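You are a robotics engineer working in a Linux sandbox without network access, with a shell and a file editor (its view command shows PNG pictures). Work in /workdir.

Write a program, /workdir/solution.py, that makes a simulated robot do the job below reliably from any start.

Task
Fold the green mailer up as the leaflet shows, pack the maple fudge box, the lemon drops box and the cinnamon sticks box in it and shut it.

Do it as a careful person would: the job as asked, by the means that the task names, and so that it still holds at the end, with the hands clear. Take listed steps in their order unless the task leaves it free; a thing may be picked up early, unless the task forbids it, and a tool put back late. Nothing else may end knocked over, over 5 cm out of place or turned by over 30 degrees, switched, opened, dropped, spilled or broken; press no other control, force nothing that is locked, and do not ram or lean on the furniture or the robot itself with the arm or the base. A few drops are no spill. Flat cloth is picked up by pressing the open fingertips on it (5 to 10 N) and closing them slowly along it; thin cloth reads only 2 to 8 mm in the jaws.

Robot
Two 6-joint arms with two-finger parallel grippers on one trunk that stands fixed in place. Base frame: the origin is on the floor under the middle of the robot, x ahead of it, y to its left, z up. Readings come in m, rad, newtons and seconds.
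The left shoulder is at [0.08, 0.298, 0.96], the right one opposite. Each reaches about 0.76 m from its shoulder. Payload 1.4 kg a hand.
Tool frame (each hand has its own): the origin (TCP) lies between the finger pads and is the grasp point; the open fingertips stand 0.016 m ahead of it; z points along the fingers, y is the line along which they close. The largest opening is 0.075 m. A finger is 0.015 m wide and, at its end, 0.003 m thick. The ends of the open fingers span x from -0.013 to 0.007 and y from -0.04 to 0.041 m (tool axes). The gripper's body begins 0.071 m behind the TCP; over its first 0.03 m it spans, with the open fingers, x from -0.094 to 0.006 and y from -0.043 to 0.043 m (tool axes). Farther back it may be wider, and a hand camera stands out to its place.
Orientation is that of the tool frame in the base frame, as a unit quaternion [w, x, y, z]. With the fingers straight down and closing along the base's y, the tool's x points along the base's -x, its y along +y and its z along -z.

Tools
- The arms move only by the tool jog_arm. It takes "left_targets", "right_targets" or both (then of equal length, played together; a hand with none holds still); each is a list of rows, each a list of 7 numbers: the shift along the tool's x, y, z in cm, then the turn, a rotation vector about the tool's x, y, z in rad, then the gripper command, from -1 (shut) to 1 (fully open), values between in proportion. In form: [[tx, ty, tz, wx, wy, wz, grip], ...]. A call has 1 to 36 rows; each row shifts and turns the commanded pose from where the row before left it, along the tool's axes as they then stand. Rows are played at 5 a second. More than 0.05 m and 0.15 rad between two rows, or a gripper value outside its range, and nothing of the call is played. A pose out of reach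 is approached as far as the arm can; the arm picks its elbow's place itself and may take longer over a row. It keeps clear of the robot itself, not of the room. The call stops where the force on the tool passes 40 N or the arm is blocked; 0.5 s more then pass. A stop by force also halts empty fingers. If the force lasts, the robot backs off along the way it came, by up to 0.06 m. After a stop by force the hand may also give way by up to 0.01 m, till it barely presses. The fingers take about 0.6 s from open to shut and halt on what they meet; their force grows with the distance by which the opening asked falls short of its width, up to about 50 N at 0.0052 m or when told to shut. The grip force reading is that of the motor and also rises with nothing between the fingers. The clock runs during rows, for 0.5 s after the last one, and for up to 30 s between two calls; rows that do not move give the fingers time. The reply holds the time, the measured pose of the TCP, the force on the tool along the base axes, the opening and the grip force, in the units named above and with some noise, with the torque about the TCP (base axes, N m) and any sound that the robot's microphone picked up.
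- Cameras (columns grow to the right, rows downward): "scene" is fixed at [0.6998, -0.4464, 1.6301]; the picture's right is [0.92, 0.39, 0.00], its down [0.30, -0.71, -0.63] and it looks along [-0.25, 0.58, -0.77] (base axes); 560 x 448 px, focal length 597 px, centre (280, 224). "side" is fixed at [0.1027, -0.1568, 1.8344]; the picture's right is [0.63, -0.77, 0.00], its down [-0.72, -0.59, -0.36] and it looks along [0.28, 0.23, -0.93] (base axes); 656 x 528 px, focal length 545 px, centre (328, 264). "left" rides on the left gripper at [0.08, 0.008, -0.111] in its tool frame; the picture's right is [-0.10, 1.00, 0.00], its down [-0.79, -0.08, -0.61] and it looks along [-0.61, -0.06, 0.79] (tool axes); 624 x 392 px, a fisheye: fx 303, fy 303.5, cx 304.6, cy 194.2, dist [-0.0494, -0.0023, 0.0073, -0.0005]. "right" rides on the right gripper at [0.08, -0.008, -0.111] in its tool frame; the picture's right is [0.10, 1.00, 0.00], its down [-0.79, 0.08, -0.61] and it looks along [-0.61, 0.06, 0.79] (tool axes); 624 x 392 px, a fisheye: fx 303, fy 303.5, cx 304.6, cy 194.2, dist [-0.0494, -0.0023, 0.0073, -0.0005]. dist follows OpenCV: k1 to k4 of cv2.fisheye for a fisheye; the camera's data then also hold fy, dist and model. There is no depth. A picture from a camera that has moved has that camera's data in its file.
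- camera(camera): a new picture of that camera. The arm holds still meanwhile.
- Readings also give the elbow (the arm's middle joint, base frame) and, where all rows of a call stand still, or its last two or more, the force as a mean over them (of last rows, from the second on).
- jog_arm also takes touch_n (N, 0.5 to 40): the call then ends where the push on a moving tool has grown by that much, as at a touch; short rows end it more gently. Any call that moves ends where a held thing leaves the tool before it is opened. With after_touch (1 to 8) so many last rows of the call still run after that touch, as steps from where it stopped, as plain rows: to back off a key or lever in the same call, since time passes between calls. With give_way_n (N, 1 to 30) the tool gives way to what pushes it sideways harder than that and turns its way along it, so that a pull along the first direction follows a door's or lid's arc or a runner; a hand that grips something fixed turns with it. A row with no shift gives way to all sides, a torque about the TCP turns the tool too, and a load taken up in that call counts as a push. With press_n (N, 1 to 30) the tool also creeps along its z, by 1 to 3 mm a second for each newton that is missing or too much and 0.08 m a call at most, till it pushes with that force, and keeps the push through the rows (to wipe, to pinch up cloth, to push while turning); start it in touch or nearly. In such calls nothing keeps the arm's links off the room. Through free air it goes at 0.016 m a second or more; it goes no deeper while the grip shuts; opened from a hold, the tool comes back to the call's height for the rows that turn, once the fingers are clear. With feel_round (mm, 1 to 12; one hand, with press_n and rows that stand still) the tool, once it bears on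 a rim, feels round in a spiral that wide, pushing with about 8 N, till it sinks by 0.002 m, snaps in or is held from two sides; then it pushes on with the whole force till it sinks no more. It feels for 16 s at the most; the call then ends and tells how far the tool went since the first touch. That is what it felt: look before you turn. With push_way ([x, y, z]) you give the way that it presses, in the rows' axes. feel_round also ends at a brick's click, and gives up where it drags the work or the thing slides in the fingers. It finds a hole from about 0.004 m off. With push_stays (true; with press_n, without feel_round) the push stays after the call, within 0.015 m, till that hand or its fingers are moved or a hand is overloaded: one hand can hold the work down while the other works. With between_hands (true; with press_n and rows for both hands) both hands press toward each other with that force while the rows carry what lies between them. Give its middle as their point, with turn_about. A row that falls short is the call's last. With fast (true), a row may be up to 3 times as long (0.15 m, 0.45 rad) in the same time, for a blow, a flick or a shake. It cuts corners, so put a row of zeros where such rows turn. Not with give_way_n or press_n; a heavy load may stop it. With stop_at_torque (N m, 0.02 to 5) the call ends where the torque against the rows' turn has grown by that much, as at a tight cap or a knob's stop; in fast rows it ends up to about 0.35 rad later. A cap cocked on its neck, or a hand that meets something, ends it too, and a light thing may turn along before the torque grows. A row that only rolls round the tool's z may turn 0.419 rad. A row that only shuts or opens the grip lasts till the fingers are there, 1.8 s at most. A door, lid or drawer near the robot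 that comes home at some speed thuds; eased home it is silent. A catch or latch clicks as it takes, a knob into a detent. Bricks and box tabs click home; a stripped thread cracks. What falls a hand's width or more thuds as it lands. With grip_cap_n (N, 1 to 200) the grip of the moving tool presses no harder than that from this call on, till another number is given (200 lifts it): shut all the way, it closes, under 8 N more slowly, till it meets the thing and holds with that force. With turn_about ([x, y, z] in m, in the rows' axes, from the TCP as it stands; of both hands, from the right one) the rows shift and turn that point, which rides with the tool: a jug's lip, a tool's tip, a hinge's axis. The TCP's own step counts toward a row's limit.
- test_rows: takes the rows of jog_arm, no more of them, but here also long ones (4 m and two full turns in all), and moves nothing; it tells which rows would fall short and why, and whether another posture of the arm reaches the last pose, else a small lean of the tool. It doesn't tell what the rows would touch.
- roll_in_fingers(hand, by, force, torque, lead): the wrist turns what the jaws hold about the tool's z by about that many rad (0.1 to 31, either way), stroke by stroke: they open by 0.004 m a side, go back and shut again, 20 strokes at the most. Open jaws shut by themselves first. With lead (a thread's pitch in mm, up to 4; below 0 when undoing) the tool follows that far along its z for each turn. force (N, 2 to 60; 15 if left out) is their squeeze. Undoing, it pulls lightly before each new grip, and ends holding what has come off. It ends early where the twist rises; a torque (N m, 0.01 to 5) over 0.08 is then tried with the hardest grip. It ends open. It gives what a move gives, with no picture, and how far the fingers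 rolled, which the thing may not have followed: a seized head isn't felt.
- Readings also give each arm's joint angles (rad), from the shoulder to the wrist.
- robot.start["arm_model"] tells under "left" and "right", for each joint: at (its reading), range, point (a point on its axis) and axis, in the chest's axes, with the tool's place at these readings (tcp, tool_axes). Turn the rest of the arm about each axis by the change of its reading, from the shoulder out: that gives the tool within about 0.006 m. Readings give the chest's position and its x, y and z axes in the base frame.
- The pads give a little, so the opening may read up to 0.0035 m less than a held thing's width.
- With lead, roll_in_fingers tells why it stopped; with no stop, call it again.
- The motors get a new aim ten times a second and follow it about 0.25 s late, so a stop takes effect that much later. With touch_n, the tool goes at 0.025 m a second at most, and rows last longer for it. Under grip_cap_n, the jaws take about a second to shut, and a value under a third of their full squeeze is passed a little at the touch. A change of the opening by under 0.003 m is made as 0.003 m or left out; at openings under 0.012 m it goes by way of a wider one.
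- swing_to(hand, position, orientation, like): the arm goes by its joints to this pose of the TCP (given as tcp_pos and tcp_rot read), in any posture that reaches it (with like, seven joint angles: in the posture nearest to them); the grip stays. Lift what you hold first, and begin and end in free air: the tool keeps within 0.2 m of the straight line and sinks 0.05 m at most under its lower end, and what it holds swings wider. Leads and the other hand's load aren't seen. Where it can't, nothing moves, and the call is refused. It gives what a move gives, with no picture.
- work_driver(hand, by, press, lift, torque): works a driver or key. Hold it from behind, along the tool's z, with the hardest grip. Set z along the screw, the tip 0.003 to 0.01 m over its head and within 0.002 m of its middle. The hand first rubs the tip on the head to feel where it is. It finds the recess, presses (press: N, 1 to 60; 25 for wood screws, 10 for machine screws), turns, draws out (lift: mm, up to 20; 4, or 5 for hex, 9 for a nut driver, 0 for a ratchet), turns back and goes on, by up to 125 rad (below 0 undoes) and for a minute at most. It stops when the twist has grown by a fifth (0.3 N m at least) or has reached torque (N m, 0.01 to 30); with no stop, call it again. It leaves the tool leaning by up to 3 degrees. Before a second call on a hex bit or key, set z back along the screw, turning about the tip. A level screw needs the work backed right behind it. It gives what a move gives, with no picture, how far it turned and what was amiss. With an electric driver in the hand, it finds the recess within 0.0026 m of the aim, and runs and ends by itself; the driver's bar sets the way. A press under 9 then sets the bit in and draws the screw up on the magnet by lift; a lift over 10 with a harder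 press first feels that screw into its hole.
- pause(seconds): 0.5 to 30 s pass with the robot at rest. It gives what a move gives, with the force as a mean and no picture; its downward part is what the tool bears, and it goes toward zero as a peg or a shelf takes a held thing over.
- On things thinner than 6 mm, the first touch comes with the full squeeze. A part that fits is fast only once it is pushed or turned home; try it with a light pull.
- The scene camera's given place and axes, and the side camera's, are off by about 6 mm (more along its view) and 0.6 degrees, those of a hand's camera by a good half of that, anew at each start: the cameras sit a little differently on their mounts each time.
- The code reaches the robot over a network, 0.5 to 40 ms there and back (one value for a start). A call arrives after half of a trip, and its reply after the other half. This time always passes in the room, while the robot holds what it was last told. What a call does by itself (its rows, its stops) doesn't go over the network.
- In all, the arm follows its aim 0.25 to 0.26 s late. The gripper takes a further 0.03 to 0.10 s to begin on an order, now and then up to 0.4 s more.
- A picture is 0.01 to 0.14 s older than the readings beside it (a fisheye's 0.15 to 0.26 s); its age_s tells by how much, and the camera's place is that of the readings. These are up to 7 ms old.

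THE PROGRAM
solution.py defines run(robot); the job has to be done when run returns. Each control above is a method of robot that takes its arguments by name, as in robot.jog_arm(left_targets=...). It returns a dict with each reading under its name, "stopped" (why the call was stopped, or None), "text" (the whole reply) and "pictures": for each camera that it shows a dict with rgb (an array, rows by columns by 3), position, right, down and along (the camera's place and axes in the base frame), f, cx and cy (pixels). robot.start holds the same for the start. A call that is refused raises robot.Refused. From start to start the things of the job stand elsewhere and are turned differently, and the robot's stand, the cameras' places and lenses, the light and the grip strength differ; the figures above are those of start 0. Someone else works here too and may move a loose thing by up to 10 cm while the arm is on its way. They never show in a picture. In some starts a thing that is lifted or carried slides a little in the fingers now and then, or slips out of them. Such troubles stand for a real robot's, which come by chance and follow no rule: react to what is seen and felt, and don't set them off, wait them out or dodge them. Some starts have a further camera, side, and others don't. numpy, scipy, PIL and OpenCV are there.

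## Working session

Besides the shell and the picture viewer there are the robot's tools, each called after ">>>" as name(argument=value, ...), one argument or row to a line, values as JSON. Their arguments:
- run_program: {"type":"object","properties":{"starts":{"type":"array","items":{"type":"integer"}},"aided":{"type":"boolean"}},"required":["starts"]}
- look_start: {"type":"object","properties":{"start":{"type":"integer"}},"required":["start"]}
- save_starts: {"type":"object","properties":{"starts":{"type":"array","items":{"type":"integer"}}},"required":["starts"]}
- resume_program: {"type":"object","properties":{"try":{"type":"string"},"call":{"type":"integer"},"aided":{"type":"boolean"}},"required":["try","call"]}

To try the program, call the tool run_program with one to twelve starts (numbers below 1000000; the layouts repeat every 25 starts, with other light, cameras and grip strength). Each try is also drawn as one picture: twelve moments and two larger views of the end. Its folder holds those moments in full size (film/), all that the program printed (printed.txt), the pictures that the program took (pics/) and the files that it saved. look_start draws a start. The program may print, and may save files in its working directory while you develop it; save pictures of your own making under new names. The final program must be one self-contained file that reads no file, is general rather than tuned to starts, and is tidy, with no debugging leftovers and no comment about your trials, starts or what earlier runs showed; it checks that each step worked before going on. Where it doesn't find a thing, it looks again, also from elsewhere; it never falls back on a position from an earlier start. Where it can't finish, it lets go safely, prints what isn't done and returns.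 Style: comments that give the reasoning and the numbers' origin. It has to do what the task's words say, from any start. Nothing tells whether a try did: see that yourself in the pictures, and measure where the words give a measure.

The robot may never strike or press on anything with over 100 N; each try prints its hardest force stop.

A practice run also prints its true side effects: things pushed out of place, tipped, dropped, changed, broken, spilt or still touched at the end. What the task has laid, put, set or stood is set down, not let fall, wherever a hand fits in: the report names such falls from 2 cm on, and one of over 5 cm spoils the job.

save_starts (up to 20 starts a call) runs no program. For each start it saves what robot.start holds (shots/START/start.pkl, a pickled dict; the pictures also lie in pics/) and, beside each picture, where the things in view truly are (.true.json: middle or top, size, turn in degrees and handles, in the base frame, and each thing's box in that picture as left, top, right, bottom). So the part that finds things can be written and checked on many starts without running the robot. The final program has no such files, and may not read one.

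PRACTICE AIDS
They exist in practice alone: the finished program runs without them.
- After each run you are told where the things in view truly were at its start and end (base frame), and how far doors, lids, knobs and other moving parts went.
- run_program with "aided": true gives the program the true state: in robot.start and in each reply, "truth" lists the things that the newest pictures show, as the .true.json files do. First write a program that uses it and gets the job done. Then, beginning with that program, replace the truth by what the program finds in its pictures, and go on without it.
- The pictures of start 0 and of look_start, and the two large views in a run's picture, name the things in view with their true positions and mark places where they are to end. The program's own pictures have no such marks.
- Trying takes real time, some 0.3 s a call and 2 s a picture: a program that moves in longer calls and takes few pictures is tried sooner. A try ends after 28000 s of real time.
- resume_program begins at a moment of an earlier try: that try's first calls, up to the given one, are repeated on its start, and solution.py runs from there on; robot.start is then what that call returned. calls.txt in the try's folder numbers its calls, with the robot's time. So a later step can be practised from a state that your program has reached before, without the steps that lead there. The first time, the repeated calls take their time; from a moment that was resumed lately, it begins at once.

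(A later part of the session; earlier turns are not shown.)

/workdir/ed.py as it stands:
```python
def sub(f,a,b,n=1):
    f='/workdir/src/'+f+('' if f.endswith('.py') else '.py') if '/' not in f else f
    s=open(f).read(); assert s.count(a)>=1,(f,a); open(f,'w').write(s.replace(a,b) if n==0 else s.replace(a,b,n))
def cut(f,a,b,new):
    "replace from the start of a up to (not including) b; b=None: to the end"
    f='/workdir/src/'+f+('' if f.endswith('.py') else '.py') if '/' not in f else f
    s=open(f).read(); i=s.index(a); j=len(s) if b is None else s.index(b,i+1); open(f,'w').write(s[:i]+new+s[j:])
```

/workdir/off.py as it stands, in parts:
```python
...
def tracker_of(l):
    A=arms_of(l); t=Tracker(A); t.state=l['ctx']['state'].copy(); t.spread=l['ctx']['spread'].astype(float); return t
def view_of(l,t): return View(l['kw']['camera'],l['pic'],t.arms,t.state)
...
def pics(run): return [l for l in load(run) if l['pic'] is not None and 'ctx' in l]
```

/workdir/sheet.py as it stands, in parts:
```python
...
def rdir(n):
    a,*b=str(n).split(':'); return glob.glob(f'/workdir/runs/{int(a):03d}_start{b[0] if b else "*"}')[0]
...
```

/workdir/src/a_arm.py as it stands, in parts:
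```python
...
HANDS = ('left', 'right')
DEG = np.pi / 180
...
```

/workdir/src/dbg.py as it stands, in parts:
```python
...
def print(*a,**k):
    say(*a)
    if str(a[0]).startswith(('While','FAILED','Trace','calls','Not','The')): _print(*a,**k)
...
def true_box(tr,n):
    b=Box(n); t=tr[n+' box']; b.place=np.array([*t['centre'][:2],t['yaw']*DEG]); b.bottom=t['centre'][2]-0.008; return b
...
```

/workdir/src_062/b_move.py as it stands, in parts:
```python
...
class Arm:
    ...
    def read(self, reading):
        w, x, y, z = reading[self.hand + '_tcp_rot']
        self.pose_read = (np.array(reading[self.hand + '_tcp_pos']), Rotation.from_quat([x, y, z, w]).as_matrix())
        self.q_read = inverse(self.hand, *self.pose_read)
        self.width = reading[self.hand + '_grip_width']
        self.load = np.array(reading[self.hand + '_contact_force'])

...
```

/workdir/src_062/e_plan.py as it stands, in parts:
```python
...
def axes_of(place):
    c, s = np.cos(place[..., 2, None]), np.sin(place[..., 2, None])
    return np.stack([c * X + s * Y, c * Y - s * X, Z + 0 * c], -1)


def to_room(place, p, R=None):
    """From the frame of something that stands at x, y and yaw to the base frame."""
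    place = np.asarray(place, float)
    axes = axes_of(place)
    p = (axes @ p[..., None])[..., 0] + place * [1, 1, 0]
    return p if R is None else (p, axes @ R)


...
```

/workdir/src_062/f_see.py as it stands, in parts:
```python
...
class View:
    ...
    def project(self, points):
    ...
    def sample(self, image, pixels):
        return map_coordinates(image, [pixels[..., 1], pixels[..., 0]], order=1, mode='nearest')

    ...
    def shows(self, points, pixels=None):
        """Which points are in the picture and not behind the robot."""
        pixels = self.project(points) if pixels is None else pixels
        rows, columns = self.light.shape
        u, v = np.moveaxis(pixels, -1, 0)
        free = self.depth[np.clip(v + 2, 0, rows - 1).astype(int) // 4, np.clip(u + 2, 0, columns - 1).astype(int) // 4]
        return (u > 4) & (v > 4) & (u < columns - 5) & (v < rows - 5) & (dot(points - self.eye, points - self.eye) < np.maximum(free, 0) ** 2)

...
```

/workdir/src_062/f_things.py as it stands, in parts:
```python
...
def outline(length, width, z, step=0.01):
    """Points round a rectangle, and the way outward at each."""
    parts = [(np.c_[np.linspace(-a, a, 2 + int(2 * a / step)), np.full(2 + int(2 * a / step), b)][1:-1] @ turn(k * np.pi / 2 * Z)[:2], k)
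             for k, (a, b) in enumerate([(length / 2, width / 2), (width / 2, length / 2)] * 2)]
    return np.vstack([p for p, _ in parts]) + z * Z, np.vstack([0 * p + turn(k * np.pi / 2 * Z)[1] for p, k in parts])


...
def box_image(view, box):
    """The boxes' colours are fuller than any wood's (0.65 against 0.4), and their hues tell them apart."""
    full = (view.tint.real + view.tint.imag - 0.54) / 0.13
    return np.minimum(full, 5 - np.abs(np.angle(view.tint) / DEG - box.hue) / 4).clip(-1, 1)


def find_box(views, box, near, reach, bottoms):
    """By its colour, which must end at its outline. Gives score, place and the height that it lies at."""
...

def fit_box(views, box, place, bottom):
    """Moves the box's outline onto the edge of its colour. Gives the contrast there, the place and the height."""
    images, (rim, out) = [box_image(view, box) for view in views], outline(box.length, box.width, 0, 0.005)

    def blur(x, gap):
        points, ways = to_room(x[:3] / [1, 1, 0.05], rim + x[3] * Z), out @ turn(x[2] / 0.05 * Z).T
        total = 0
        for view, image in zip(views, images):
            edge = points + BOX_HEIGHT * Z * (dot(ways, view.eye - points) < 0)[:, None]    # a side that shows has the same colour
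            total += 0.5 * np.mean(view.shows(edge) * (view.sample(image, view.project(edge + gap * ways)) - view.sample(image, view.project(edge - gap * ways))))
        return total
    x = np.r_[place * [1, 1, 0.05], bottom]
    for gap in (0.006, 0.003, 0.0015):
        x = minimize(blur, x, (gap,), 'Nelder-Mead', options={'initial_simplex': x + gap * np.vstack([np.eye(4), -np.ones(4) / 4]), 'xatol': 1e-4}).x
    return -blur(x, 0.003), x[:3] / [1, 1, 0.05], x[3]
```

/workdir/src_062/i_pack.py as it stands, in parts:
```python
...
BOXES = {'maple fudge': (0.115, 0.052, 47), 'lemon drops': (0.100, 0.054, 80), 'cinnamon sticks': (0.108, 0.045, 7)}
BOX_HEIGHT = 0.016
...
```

```bash
cd /workdir; cat src/i_pack.py; cat off.py; cat lib.py
```

```text
# ----------------------------------------------------------------- packing
# The three boxes, in the task's order (length, width, m). They only fit as a stack.
BOXES = {'maple fudge': (0.115, 0.052, 47), 'lemon drops': (0.100, 0.054, 80), 'cinnamon sticks': (0.108, 0.045, 7)}
BOX_HEIGHT = 0.016
STACK_AT = np.array([0, -0.002, 0])    # a little to the front, so that the hand clears the lid
GRIP_HEIGHT = 0.006    # of the fingertips over a box's underside; any lower, and the hand meets the mailer's walls


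def box_grips():
    """Grips across a box's width, as orientations, tool points (the middle of its underside) and costs."""
    options, along = family(Y, range(-60, 61, 5), [0]), np.array([0, -12, 12, -22, 22, -32, 32]) / 1000
    options, along = np.repeat(options, len(along), 0), np.tile(along, len(options))
    lowest = finger_points(0 * options[:, 0], options, 0)[..., 2].min(-1)
    tcp = along[:, None] * X + (GRIP_HEIGHT - lowest)[:, None] * Z
    return options, -np.einsum('nji,nj->ni', options, tcp), 0.1 * np.abs(along) + 0.00004 * from_upright(options)


GRIPS = box_grips()


class Box:
    def __init__(self, name):
        self.name, (self.length, self.width, self.hue) = name, BOXES[name]
        self.place, self.bottom, self.packed = None, None, False
        self.half = np.array([self.length, self.width, 0]) / 2
        self.points = np.array([self.half * [x, y, 0] + z * Z for x in (-1, -0.5, 0, 0.5, 1) for y in (-1, 1) for z in (0, BOX_HEIGHT)])

    def block(self):
        return np.r_[self.place[:2], self.bottom], axes_of(self.place), -self.half, self.half + BOX_HEIGHT * Z


def set_job(bottom):
    """Taking a box from a level top, or putting it there."""
    low = Step(bottom * Z, FULL_OPEN, None, ('table',))
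    return Job([low.but(point=low.point + 0.05 * Z), low], *GRIPS)


def stack_job(m, box, level):
    low = Step(STACK_AT + (TABLE + CARD + level * BOX_HEIGHT) * Z, box.width + 0.006 + 0.004 * level, m, ('front', 'back', 'floor', 'table'))
    return Job([low.but(point=STACK_AT + (TABLE + 0.095) * Z), low.but(point=STACK_AT + (TABLE + 0.06) * Z), low], *GRIPS)


def grip_stroke(job, hand, grip, score, place):
    return Stroke(job, hand, np.flatnonzero(job.kept == grip)[0], score, place)


class Transfer:
    """A box's way into the mailer: in one grip if that suits both ends, else by a spot on the table where such a grip can take it again."""

    def __init__(self, mailer, box, level):
        self.box, self.ends = box, np.array([box.place, box.place + np.pi * Z])
        self.fetch, self.stack, self.table = set_job(box.bottom), stack_job(mailer.placed(), box, level), set_job(TABLE)

    def price(self, room, mailer):
        """Ranks the grips at both ends, and gives what speaks against this place of the mailer."""
        self.around = room.with_mailer(mailer).without(self.box.name)
        self.fetching = {hand: offered_ranks(self.fetch, self.around, hand, self.ends) for hand in HANDS}
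        self.stacking = {hand: offered_ranks(self.stack, room.without(self.box.name), hand, mailer.place) for hand in HANDS}
        self.direct = max((both.max(), hand, *np.unravel_index(both.argmax(), both.shape))
                          for hand in HANDS for both in [np.minimum(self.fetching[hand], self.stacking[hand])])
        fetch, stack = (max(ranks.max() for ranks in by_hand.values()) for by_hand in (self.fetching, self.stacking))
        return ROOMY - max(self.direct[0], min(fetch, stack) - 0.006 if stack > 0 else -1)

    def plan(self, room, mailer):
        """The strokes that take the box and put it down, and whether it is then packed."""
        if self.price(room, mailer) > 1:
            return None
        score, hand, end, grip = self.direct
        if score > -0.002:
            return grip_stroke(self.fetch, hand, grip, score, self.ends[end]), grip_stroke(self.stack, hand, grip, score, mailer.place), True
        enough = min(0.001, max(ranks.max() for ranks in self.fetching.values()) - 0.002)
        for spot in self.around.free_spots(self.box):
            if min(np.linalg.norm(spot[:2] - base[:2]) for base in BASE.values()) > 0.5:    # the reach of an upright hand
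                continue
            both = np.array([spot, spot + np.pi * Z])
            there = {hand: offered_ranks(self.table, self.around, hand, both) for hand in HANDS}
            if max(np.minimum(there[hand], self.stacking[hand]).max() for hand in HANDS) < 0:
                continue
            for hand in HANDS:
                scores = np.minimum(self.fetching[hand][:, None], there[hand])
                if scores.max() > enough:
                    end, way, grip = np.unravel_index(scores.argmax(), scores.shape)
                    return (grip_stroke(self.fetch, hand, grip, scores.max(), self.ends[end]),
                            grip_stroke(self.table, hand, grip, scores.max(), both[way]), False)
        return None
from lib import *
import sys
def arms_of(l):
    A={}
    for h,d in l['ctx']['arms'].items(): a=Arm.__new__(Arm); a.__dict__.update(d); A[h]=a
    return A
def tracker_of(l):
    A=arms_of(l); t=Tracker(A); t.state=l['ctx']['state'].copy(); t.spread=l['ctx']['spread'].astype(float); return t
def view_of(l,t): return View(l['kw']['camera'],l['pic'],t.arms,t.state)
def truth_of(l): return true_mailer({k:dict(v) for k,v in l['truth'].items()},l['fresh'])
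def pics(run): return [l for l in load(run) if l['pic'] is not None and 'ctx' in l]
import glob as _g
for _f in sorted(_g.glob('/workdir/src/[a-w]_*.py'))+['/workdir/src/dbg.py']: exec(compile(open(_f).read(),_f,'exec'))
from tt import truth,start
from sheet import load,sheet,rdir
def overlay(view,M,k=2):
    im=cv2.resize(view.data['rgb'],None,fx=k,fy=k,interpolation=cv2.INTER_CUBIC); e=Edges(view,M)
    o,fd=e.find(view,np.full(len(e.far),3.0))
    for u,f,g in zip(e.pixels,e.kind,fd): cv2.circle(im,(int((u[0]+.5)*k),int((u[1]+.5)*k)),2 if g else 3,[(255,0,255),(255,255,0),(0,255,255)][f] if g else (255,0,0),-1)
    return im
_JI=Job.__init__
def _ji(self,steps,options,tips,*a,**k):
    self.all=(options,np.broadcast_to(tips,(len(options),3))); _JI(self,steps,options,tips,*a,**k)
Job.__init__=_ji
def why(job,n=3):
    O,T=job.all; S=np.array([hand_room(*s.pose(O,T),s.opening,s.mailer,s.touch) for s in job.steps]); print('best per step',(S.max(1)*1000).round(0))
    for k in np.argsort(-S.min(0))[:n]:
        print(' z',O[k][:,2].round(2),'x',O[k][:,0].round(2),(S[:,k]*1000).round(0))
        s=job.steps[S[:,k].argmin()]; p,R=s.pose(O[k],T[k]); c=p+HAND_BALLS[:,:3]@R.T; f=finger_points(p,R,s.opening)
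        out={}
        for nme in PANELS:
            a=(s.mailer.gap(c,[nme])-HAND_BALLS[:,3]); b=min(s.mailer.gap(f,[nme]).min(),finger_gap((s.mailer.rims([nme])-p)@R,s.opening).min())
            if a.min()<0.008: out[nme+' ball%d'%a.argmin()]=round(a.min()*1000)
            if b<0.004: out[nme]=round(b*1000)
        print('   ',out,'table',round((f[:,2].min()-TABLE)*1000),round(((c[:,2]-HAND_BALLS[:,3]).min()-TABLE)*1000))
def reach(job,r,hand,P,n=2,rest=None):
    "per step: joint room (rad) and clearance (mm) of the best options"
    Q=np.array([inverse(hand,*to_room(P,p,R)) for p,R in job.poses]); J=joint_room(Q)
    C=np.array([r.clearance(hand,q,s.opening,rest,s.mailer,P) for q,s in zip(Q,job.steps)])
    for k in np.argsort(-C.min(0))[:n]:
        i=C[:,k].argmin(); print(hand,'z',job.options[k][:,2].round(2),'x',job.options[k][:,0].round(2),(C[:,k]*1000).round(0),'q',Q[i,k].round(2))
print=_print

def fromck(run,name):
    d=pickle.load(open(f'{rdir(run)}/ck_{name}.pkl','rb')); w=Packer.__new__(Packer); w.arms={}
    for h,x in d['arms'].items(): a=Arm.__new__(Arm); a.__dict__.update(x); w.arms[h]=a
    w.eyes=Tracker(w.arms); w.eyes.__dict__.update(d['eyes']); w.room=Room(); w.room.__dict__.update(d['room']); w.__dict__.update(d['w'])
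    w.boxes=[]
    for x in d['boxes']: b=Box(x['name']); b.__dict__.update(x); w.boxes.append(b)
    w.holder=d['holder'] and loadS(d['holder']); w.truth=d['truth']; shim(w); return w
```

```bash
cd /workdir; cat > t26.py <<'E'
from off import *
ims=[]
for run in sys.argv[1:]:
    P=[l for l in pics(run) if l['ctx']['by'][0]=='aim_at']
    names=[]
    for l in P:
        t=tracker_of(l); v=view_of(l,t)
        print(run,l['n'],l['kw'],(v.eye*1000).round())
    for l in (P[0],P[-1]):
        t=tracker_of(l); v=view_of(l,t); im=l['pic']['rgb'].copy()
        for n in BOXES:
            b=true_box(l['truth'],n); pts=to_room(b.place,b.points+b.bottom*Z)
            for u in v.project(pts): cv2.circle(im,(int(u[0]),int(u[1])),2,(255,0,255),-1)
        ims.append(im)
S=np.vstack([np.hstack(ims[k:k+2]) for k in range(0,len(ims),2)]); cv2.imwrite('v/s.png',S[...,::-1])
E
OMP_NUM_THREADS=1 python t26.py 63:26 63:33 63:45 | awk 'NR%3==1'
```

```text
63:26 653 {'camera': 'right'} [610 -181 947]
63:26 710 {'camera': 'left'} [526 19 846]
63:26 746 {'camera': 'left'} [523 21 846]
63:33 1000 {'camera': 'right'} [477 -23 880]
63:33 1036 {'camera': 'right'} [475 -25 878]
63:45 690 {'camera': 'right'} [434 -117 953]
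63:45 772 {'camera': 'left'} [541 61 850]
63:45 808 {'camera': 'left'} [537 62 849]
```

View /workdir/v/s.png

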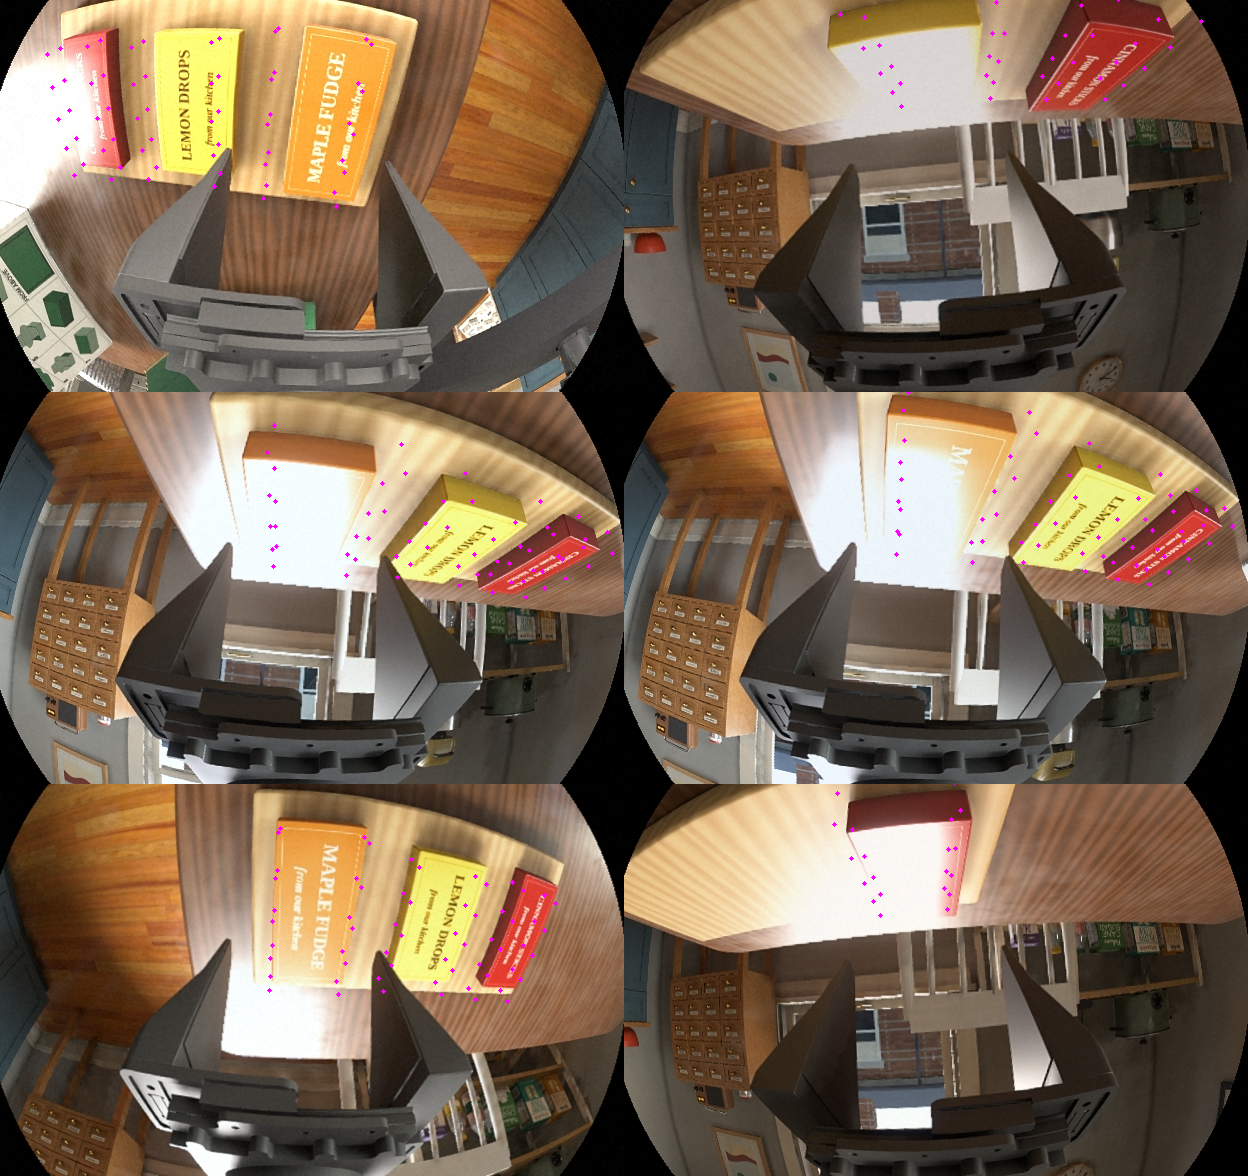

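```bash
cd /workdir; cat > t26.py <<'E'
from off import *
ims=[]
for run,name in (('63:26','lemon drops'),('63:48','lemon drops'),('63:33','maple fudge'),('63:45','cinnamon sticks')):
    A=pics(run); k=0
    for i,l in enumerate(A):
        if l['ctx']['by'][0]=='locate' and l['kw']['camera'] in HANDS and l['ctx']['info']['box']==name:
            nx=[m for m in A[i:] if m['ctx']['by'][0]=='aim_at']
            if not nx: continue
            m=nx[0]; t=tracker_of(l); v=view_of(l,t); b=true_box(l['truth'],name)
            s,p,_=find_box([v],b,b.place,0.04,[b.bottom]); c,p,z=fit_box([v],b,p,b.bottom)
            print(run,l['n'],l['kw'],m['kw'],round(s,2),round(c,2),((p-b.place)[:2]*1000).round(),round((z-b.bottom)*1000),(v.eye*1000).round())
            if k in (0,2):
                v2=view_of(m,tracker_of(m)); im=m['pic']['rgb'].copy()
                for u in v2.project(to_room(p,b.points+b.bottom*Z)): cv2.circle(im,(int(u[0]),int(u[1])),2,(255,0,255),-1)
                ims.append(np.hstack([l['pic']['rgb'][:220,100:540],im[:220,100:540]]))
            k+=1
S=np.vstack([np.hstack(ims[k:k+2]) for k in range(0,len(ims),2)]); cv2.imwrite('v/s.png',S[...,::-1])
E
OMP_NUM_THREADS=1 python t26.py; sed -n 1,75p src/f_see.py
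```

```text
63:26 693 {'camera': 'left'} {'camera': 'left'} 0.82 0.79 [6 -14] 3 [517 -26 1005]
63:26 705 {'camera': 'left'} {'camera': 'left'} 0.84 0.81 [6 -14] 4 [514 -34 1005]
63:26 717 {'camera': 'left'} {'camera': 'left'} 0.84 0.81 [6 -14] 3 [515 -33 1005]
63:26 729 {'camera': 'left'} {'camera': 'left'} 0.84 0.81 [7 -14] 4 [513 -34 1001]
63:26 741 {'camera': 'left'} {'camera': 'left'} 0.84 0.82 [7 -14] 3 [514 -32 1004]
63:26 753 {'camera': 'left'} {'camera': 'left'} 0.84 0.81 [6 -14] 4 [514 -33 1005]
63:48 726 {'camera': 'left'} {'camera': 'left'} 0.82 0.7 [-1 -15] 3 [541 -26 1013]
63:48 738 {'camera': 'left'} {'camera': 'left'} 0.72 0.68 [2 -12] 2 [507 -35 1006]
63:48 751 {'camera': 'right'} {'camera': 'left'} 0.49 0.38 [-5 -17] -10 [531 -60 1059]
63:48 765 {'camera': 'right'} {'camera': 'left'} 0.41 0.31 [-5 -17] -11 [530 -65 1061]
63:48 780 {'camera': 'right'} {'camera': 'left'} 0.47 0.36 [-6 -17] -10 [530 -66 1059]
63:48 795 {'camera': 'right'} {'camera': 'left'} 0.43 0.33 [-5 -17] -11 [530 -67 1062]
63:33 995 {'camera': 'right'} {'camera': 'right'} 0.42 0.3 [1 -11] -29 [531 -39 998]
63:33 1007 {'camera': 'right'} {'camera': 'right'} 0.61 0.52 [-5 -11] -3 [550 -160 1006]
63:33 1019 {'camera': 'right'} {'camera': 'right'} 0.65 0.62 [-8 -11] -3 [545 -159 1007]
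63:33 1031 {'camera': 'right'} {'camera': 'right'} 0.65 0.61 [-5 -10] -3 [548 -161 1006]
63:33 1043 {'camera': 'right'} {'camera': 'right'} 0.67 0.63 [-4 -11] -3 [550 -160 1006]
63:33 1055 {'camera': 'right'} {'camera': 'right'} 0.63 0.59 [-5 -11] -3 [549 -162 1006]
63:45 767 {'camera': 'left'} {'camera': 'left'} 0.98 0.96 [-5 4] 4 [559 2 1015]
63:45 779 {'camera': 'left'} {'camera': 'left'} 0.98 0.96 [-5 3] 4 [569 2 1014]
63:45 791 {'camera': 'left'} {'camera': 'left'} 0.98 0.96 [-5 4] 5 [568 0 1013]
63:45 803 {'camera': 'left'} {'camera': 'left'} 0.98 0.96 [-5 4] 5 [568 2 1014]
63:45 815 {'camera': 'left'} {'camera': 'left'} 0.98 0.96 [-5 4] 4 [569 2 1014]
63:45 827 {'camera': 'left'} {'camera': 'left'} 0.98 0.96 [-5 4] 5 [570 3 1014]


# ------------------------------------------------------------------ seeing
# One Kalman filter holds the mailer's state, each arm's joint errors (a lasting part,
# and a passing part that changes with the posture) and each camera's seat on its mount.
CAMERAS = ('left', 'right', 'scene', 'side')
MAILER = slice(0, 6 + len(CREASES))
LASTING = {hand: slice(MAILER.stop + 12 * k, MAILER.stop + 12 * k + 6) for k, hand in enumerate(HANDS)}
PASSING = {hand: slice(s.stop, s.stop + 6) for hand, s in LASTING.items()}
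MOUNT = {name: slice(MAILER.stop + 24 + 6 * k, MAILER.stop + 30 + 6 * k) for k, name in enumerate(CAMERAS)}
PASSING_SIZE = np.array([4, 6, 8, 9, 6, 8]) / 1000
LENS = np.array([0.0805, 0.008, -0.111])
# The fingers' outline as their own camera sees it (mm; y from the pad's face).
FINGER_OUTLINE = np.array([[6, 11.0, -19], [6, 7.9, -10], [5.5, 2.5, 16], [5.5, 0, 16], [-5, 0, 16], [-22.3, 0, -4], [-28, 0, -12]]) / 1000


class View:
    """A picture, and the camera's pose as the filter corrects it."""

    def __init__(self, name, picture, arms, state):
        self.name, self.data = name, picture
        r, g, b = np.moveaxis(gaussian_filter(picture['rgb'].astype(np.float32), (0.7, 0.7, 0)), -1, 0)
        self.light = (r + g + b) / 3
        self.excess = g - (r + b) / 2
        self.green = (g - r) / (self.light + 15)    # card about 0.4, grey 0, wood below 0
        self.tint = (r - g + 1j * (g - b)) / (np.maximum(r, g) + 8)    # the colour without its brightness
        self.read = arms[name].seat if name in HANDS else camera_pose(picture)
        self.arms = {hand: (arm.q_read - arm.slack(), arm.width) for hand, arm in arms.items()}
        self.carried = arms[name].carried if name in HANDS else None
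        self.place(state)
        self.depth = self.robot_depth()

    def like(self, tint, within):
        """From 1 for a colour down to -1 for any that is so far from it."""
        return np.clip(3 - 4 * np.abs(self.tint - tint) / within, -1, 1).astype(np.float32)

    def place(self, state):
        self.joints = {hand: q + state[LASTING[hand]] + state[PASSING[hand]] for hand, (q, _) in self.arms.items()}
        p, R = self.read
        if self.name in HANDS:
            self.tool = forward(self.name, self.joints[self.name])
            p, R = self.tool[0] + self.tool[1] @ p, self.tool[1] @ R
        mount = state[MOUNT[self.name]]
        self.eye, self.axes = p + R @ mount[:3], R @ turn(mount[3:])

    def project(self, points):
        d = self.data
        x, y, z = np.moveaxis((points - self.eye) @ self.axes, -1, 0)
        if 'dist' not in d:
            z = np.maximum(z, 1e-3)
            return np.stack([d['cx'] + d['f'] * x / z, d['cy'] + d['f'] * y / z], -1)
        r = np.maximum(np.hypot(x, y), 1e-9)
        a = np.minimum(np.arctan2(r, z), 1.5)
        s = a * np.polyval([*d['dist'][::-1], 1], a * a) / r
        return np.stack([d['cx'] + d['f'] * x * s, d['cy'] + d['fy'] * y * s], -1)

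    def rays(self, pixels):
        d = self.data
        u = (pixels - [d['cx'], d['cy']]) / [d['f'], d.get('fy', d['f'])]
        r = np.maximum(np.linalg.norm(u, axis=-1, keepdims=True), 1e-9)
        a = np.arctan(r)
        if 'dist' in d:
            for _ in range(6):
                a = r / np.polyval([*d['dist'][::-1], 1], a * a)
        return np.concatenate([u / r * np.sin(a), np.cos(a)], -1) @ self.axes.T

    def sample(self, image, pixels):
        return map_coordinates(image, [pixels[..., 1], pixels[..., 0]], order=1, mode='nearest')

    def robot_depth(self, pad=0.006):
        """For every fourth row and column, how far the view is free of the robot."""
        rows, columns = self.light.shape
        rays = self.rays(np.mgrid[:columns:4, :rows:4].T.astype(float))
        depth = np.where(rays @ self.axes[:, 2] > 0.5, 9.0, 0)    # a fisheye's picture ends at 60 degrees
        for hand, q in self.joints.items():
```

View /workdir/v/s.png

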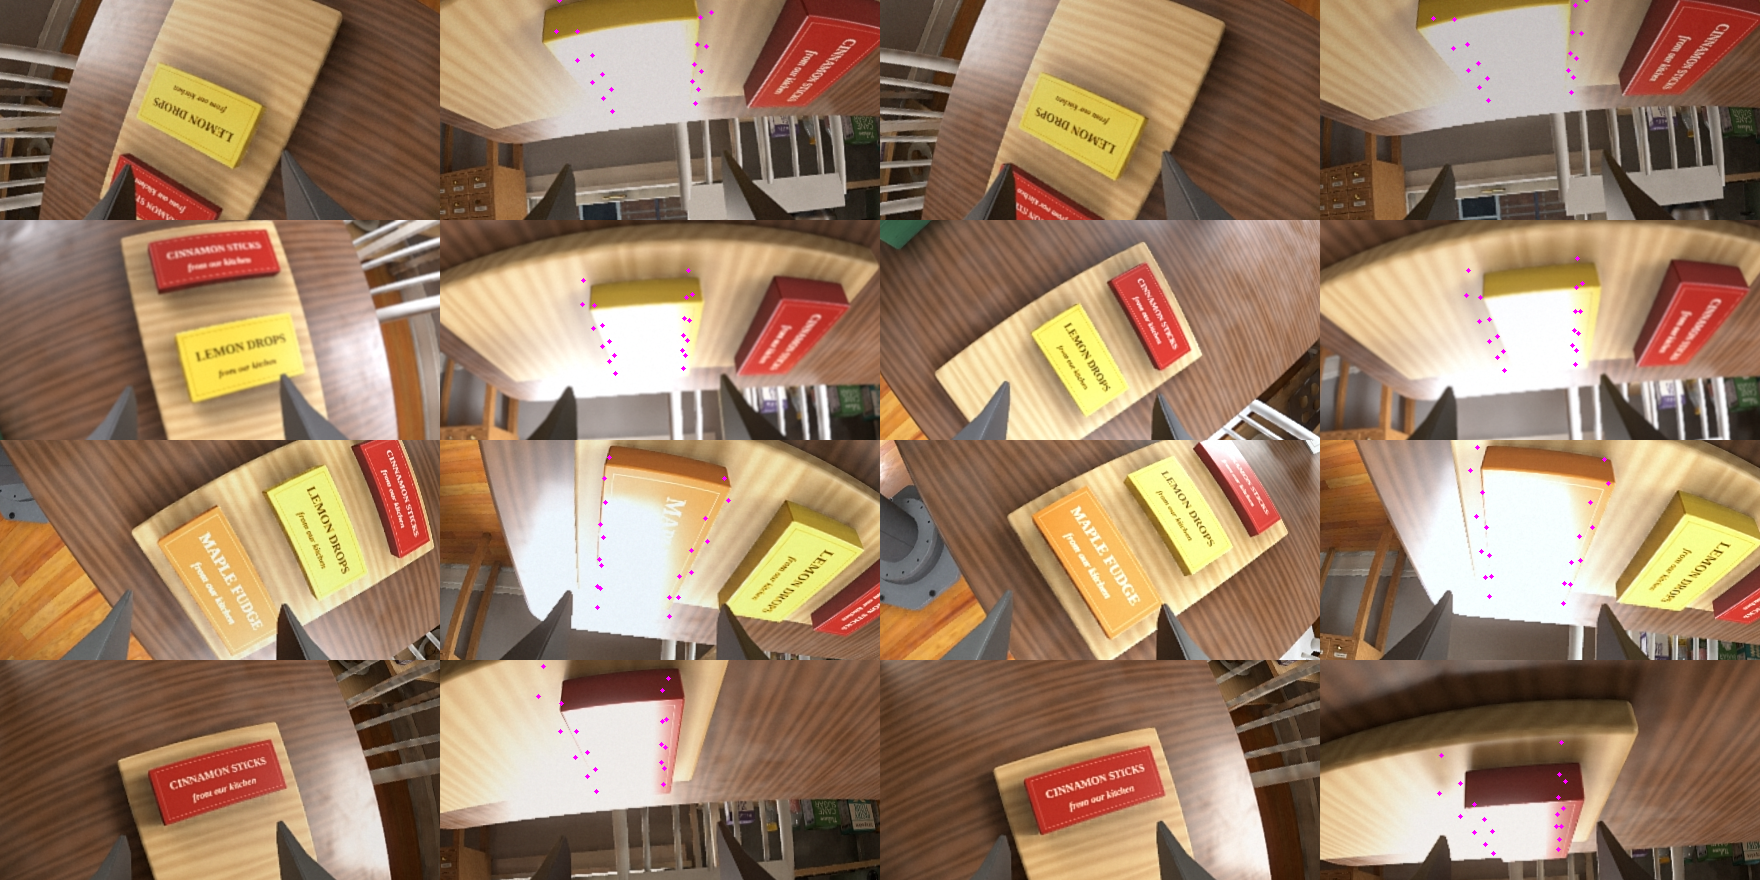

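```bash
cd /workdir; cp -r src src_065; grep -n "fit_box\|minimize" src/*.py; sed -n 75,100p src/f_see.py; python - <<'E'
from ed import *
s=open('src/f_things.py').read()
i=s.index('def fit_box')
s=s[:i]+'''def fit_box(view, box, place):
    """Moves the outlines of the box's faces onto the edge of its colour. Gives the contrast there, and the place.

    At a low angle, the window's glare turns the top white; the sides that show then keep their colour."""
    image, eye = box_image(view, box), (view.eye - np.r_[place[:2], box.bottom]) @ axes_of(place)
    faces = [(BOX_HEIGHT * Z, np.eye(3), box.length, box.width)]
    for way, length in ((X, box.width), (-X, box.width), (Y, box.length), (-Y, box.length)):
        if (eye - way * box.half) @ way > 0.015:
            faces.append((way * box.half + BOX_HEIGHT / 2 * Z, np.array([np.cross(Z, way), Z, way]), length, BOX_HEIGHT))
    rim, out = np.hstack([np.array(outline(*size, 0, 0.003)) @ axes + [[middle], [0 * Z]] for middle, axes, *size in faces])
    moves = np.array(list(itertools.product(range(-3, 4), range(-3, 4), range(-2, 3)))) * [1, 1, 10]
    for gap in (0.005, 0.003, 0.0015):
        places = place + gap * moves
        inner, outer = (view.sample(image, view.project(to_room(places[:, None], rim + s * gap * out + box.bottom * Z))) for s in (-1, 1))
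        scores = (view.shows(to_room(places[:, None], rim + box.bottom * Z)) * np.maximum(inner - outer, 0)).sum(1) * 0.003 / (box.length + box.width) / 4
        place = places[np.argmax(scores - 0.002 * np.abs(moves / [1, 1, 5]).sum(1))]
        best = scores.max() if gap > 0.002 else best
    return best, place
'''
open('src/f_things.py','w').write(s)
E
cat > t26.py <<'E'
from off import *
ims=[]
for run in sys.argv[1:]:
    A=pics(run); N=open(rdir(run)+'/notes.txt').read().split('\n'); names=[next(b for b in BOXES if b in x) for x in N if x.startswith('--- ') and any(b in x for b in BOXES)]
    last=None; k=0; seen={}
    for i,l in enumerate(A):
        if l['ctx']['by'][0]=='locate' and l['kw']['camera'] in HANDS: last=l
        if l['ctx']['by'][0]=='aim_at':
            name=names[k]; k+=1; b=true_box(l['truth'],name); T=b.place.copy(); v=view_of(l,tracker_of(l))
            if last is not None and last['ctx']['info']['box']==name: b.place=find_box([view_of(last,tracker_of(last))],b,b.place,0.04,[b.bottom])[1]
            t0=time.time(); s,p,_=find_box([v],b,b.place,0.12,[b.bottom]); c,p2=fit_box(v,b,p if s>0.5 else b.place)
            far=[round(fit_box(v,b,b.place+np.r_[axes_of(b.place)[:2,:2]@d,0])[0],2) for d in np.array([[.045,0],[-.045,0],[0,.04],[0,-.04]])]
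            print(run,l['n'],name[:4],round(s,2),round(c,2),'true',((p2-T)[:2]@axes_of(T)[:2,:2]*1000).round(),round(((p2[2]-T[2])/DEG+90)%180-90),'prior',((p2-b.place)[:2]@axes_of(T)[:2,:2]*1000).round(),far,round(time.time()-t0,1))
            seen[name]=seen.get(name,0)+1
            if seen[name] in(2,4) :
                im=l['pic']['rgb'].copy()
                for u in v.project(to_room(p2,b.points+b.bottom*Z)): cv2.circle(im,(int(u[0]),int(u[1])),2,(255,0,255),-1)
                ims.append(im[:220,100:540])
            if seen[name]>=4: break
S=np.vstack([np.hstack(ims[k:k+4]) for k in range(0,len(ims)-3,4)]); cv2.imwrite('v/s.png',S[...,::-1])
E
OMP_NUM_THREADS=1 python t26.py 63:26 63:48 63:33 63:45
```

```text
src/a_arm.py:9:from scipy.optimize import minimize
src/f_things.py:107:def fit_box(views, box, place, bottom):
src/f_things.py:120:        x = minimize(blur, x, (gap,), 'Nelder-Mead', options={'initial_simplex': x + gap * np.vstack([np.eye(4), -np.ones(4) / 4]), 'xatol': 1e-4}).x
src/l_watch.py:184:        _, place, _ = fit_box(views, box, place, box.bottom)
        for hand, q in self.joints.items():
            opening = self.arms[hand][1]
            centres, radii = arm_bulk(hand, q, opening)
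            if hand == self.name:
                centres, radii = (a[len(HAND_BALLS):] for a in arm_balls(hand, q))
                p, R = self.tool[:2]
                mask = np.zeros((rows, columns), np.uint8)
                plate = np.array([[x, y, z] for x in (0.008, -0.094) for y in (-0.062, 0.062) for z in (-0.056, -0.097)])
                for part in (*np.split(finger_points(p, R, opening), 2), *(p + a @ R.T for a in (plate, self.carried) if a is not None)):
                    cv2.fillConvexPoly(mask, cv2.convexHull(self.project(part).astype(np.int32)), 1)
                mask[mask[:, columns // 2].argmax() if opening > 0.03 else rows * 5 // 6:] = 1
                depth[mask[::4, ::4] > 0] = 0
            along = rays @ (centres - self.eye).T
            met = (along > 0) & (dot(centres - self.eye, centres - self.eye) - along ** 2 < (radii + pad) ** 2)
            depth = np.minimum(depth, np.where(met, along - radii, 9).min(-1))
        for low, high in TRUNK:
            a, b = (np.array(low) - self.eye) / rays, (np.array(high) + pad - self.eye) / rays
            enter, leave = np.minimum(a, b).max(-1), np.maximum(a, b).min(-1)
            depth = np.where((enter < leave) & (leave > 0), np.minimum(depth, enter), depth)
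        return cv2.erode(depth, np.ones((3, 3), np.uint8))

    def shows(self, points, pixels=None):
        """Which points are in the picture and not behind the robot."""
        pixels = self.project(points) if pixels is None else pixels
        rows, columns = self.light.shape
        u, v = np.moveaxis(pixels, -1, 0)
63:26 653 mapl 0.74 0.74 true [5 -14] -2 prior [5 -14] [np.float32(0.44), np.float32(0.48), np.float32(0.45), np.float32(0.45)] 0.4
63:26 686 lemo 0.3 0.43 true [17 -8] 0 prior [17 -8] [np.float32(0.43), np.float32(0.11), np.float32(0.2), np.float32(0.32)] 0.3
63:26 698 lemo 0.31 0.27 true [18 -14] -2 prior [5 -7] [np.float32(0.08), np.float32(0.0), np.float32(0.23), np.float32(0.18)] 0.3
63:26 710 lemo 0.31 0.26 true [18 -12] 1 prior [4 -6] [np.float32(0.07), np.float32(0.0), np.float32(0.26), np.float32(0.17)] 0.3
63:26 722 lemo 0.27 0.22 true [17 -13] -1 prior [2 -7] [np.float32(0.05), np.float32(0.0), np.float32(0.22), np.float32(0.14)] 0.3
63:48 678 mapl 0.91 0.88 true [7 -12] -2 prior [7 -12] [np.float32(0.58), np.float32(0.56), np.float32(0.5), np.float32(0.57)] 0.3
63:48 719 lemo 0.27 0.44 true [13 -8] 0 prior [13 -8] [np.float32(0.39), np.float32(0.11), np.float32(0.23), np.float32(0.42)] 0.3
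63:48 731 lemo 0.24 0.44 true [15 -8] -2 prior [9 3] [np.float32(0.12), np.float32(0.38), np.float32(0.27), np.float32(0.35)] 0.3
63:48 743 lemo 0.21 0.43 true [12 -12] 0 prior [5 -5] [np.float32(0.1), np.float32(0.0), np.float32(0.38), np.float32(0.3)] 0.3
63:48 757 lemo 0.21 0.44 true [11 -8] -2 prior [7 7] [np.float32(0.1), np.float32(0.0), np.float32(0.23), np.float32(0.44)] 0.3
63:33 988 mapl 0.53 0.21 true [-23 -129] -32 prior [-23 -129] [np.float32(0.12), np.float32(0.23), np.float32(0.32), np.float32(0.33)] 0.3
63:33 1000 mapl 0.54 0.35 true [-2 -123] -2 prior [-2 -117] [np.float32(0.1), np.float32(0.06), np.float32(0.36), np.float32(0.38)] 0.3
63:33 1012 mapl 0.54 0.36 true [-10 -123] -3 prior [-14 -107] [np.float32(0.08), np.float32(0.0), np.float32(0.22), np.float32(0.37)] 0.4
63:33 1024 mapl 0.53 0.19 true [-28 -140] -48 prior [-29 -122] [np.float32(0.06), np.float32(0.0), np.float32(0.24), np.float32(0.39)] 0.3
63:45 690 mapl 0.5 0.52 true [-11 -1] 1 prior [-11 -1] [np.float32(0.28), np.float32(0.38), np.float32(0.5), np.float32(0.19)] 0.3
63:45 723 lemo 0.63 0.51 true [-12 0] 0 prior [-12 0] [np.float32(0.27), np.float32(0.54), np.float32(0.18), np.float32(0.15)] 0.3
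63:45 760 cinn 0.21 0.24 true [-4 4] 3 prior [-4 4] [np.float32(0.01), np.float32(0.15), np.float32(0.13), np.float32(0.11)] 0.3
63:45 772 cinn 0.21 0.25 true [5 6] 1 prior [9 4] [np.float32(0.1), np.float32(0.07), np.float32(0.14), np.float32(0.14)] 0.3
63:45 784 cinn 0.34 0.26 true [8 8] 2 prior [13 6] [np.float32(0.14), np.float32(0.24), np.float32(0.14), np.float32(0.17)] 0.3
63:45 796 cinn 0.34 0.25 true [8 10] 6 prior [13 8] [np.float32(0.14), np.float32(0.24), np.float32(0.15), np.float32(0.18)] 0.3
```

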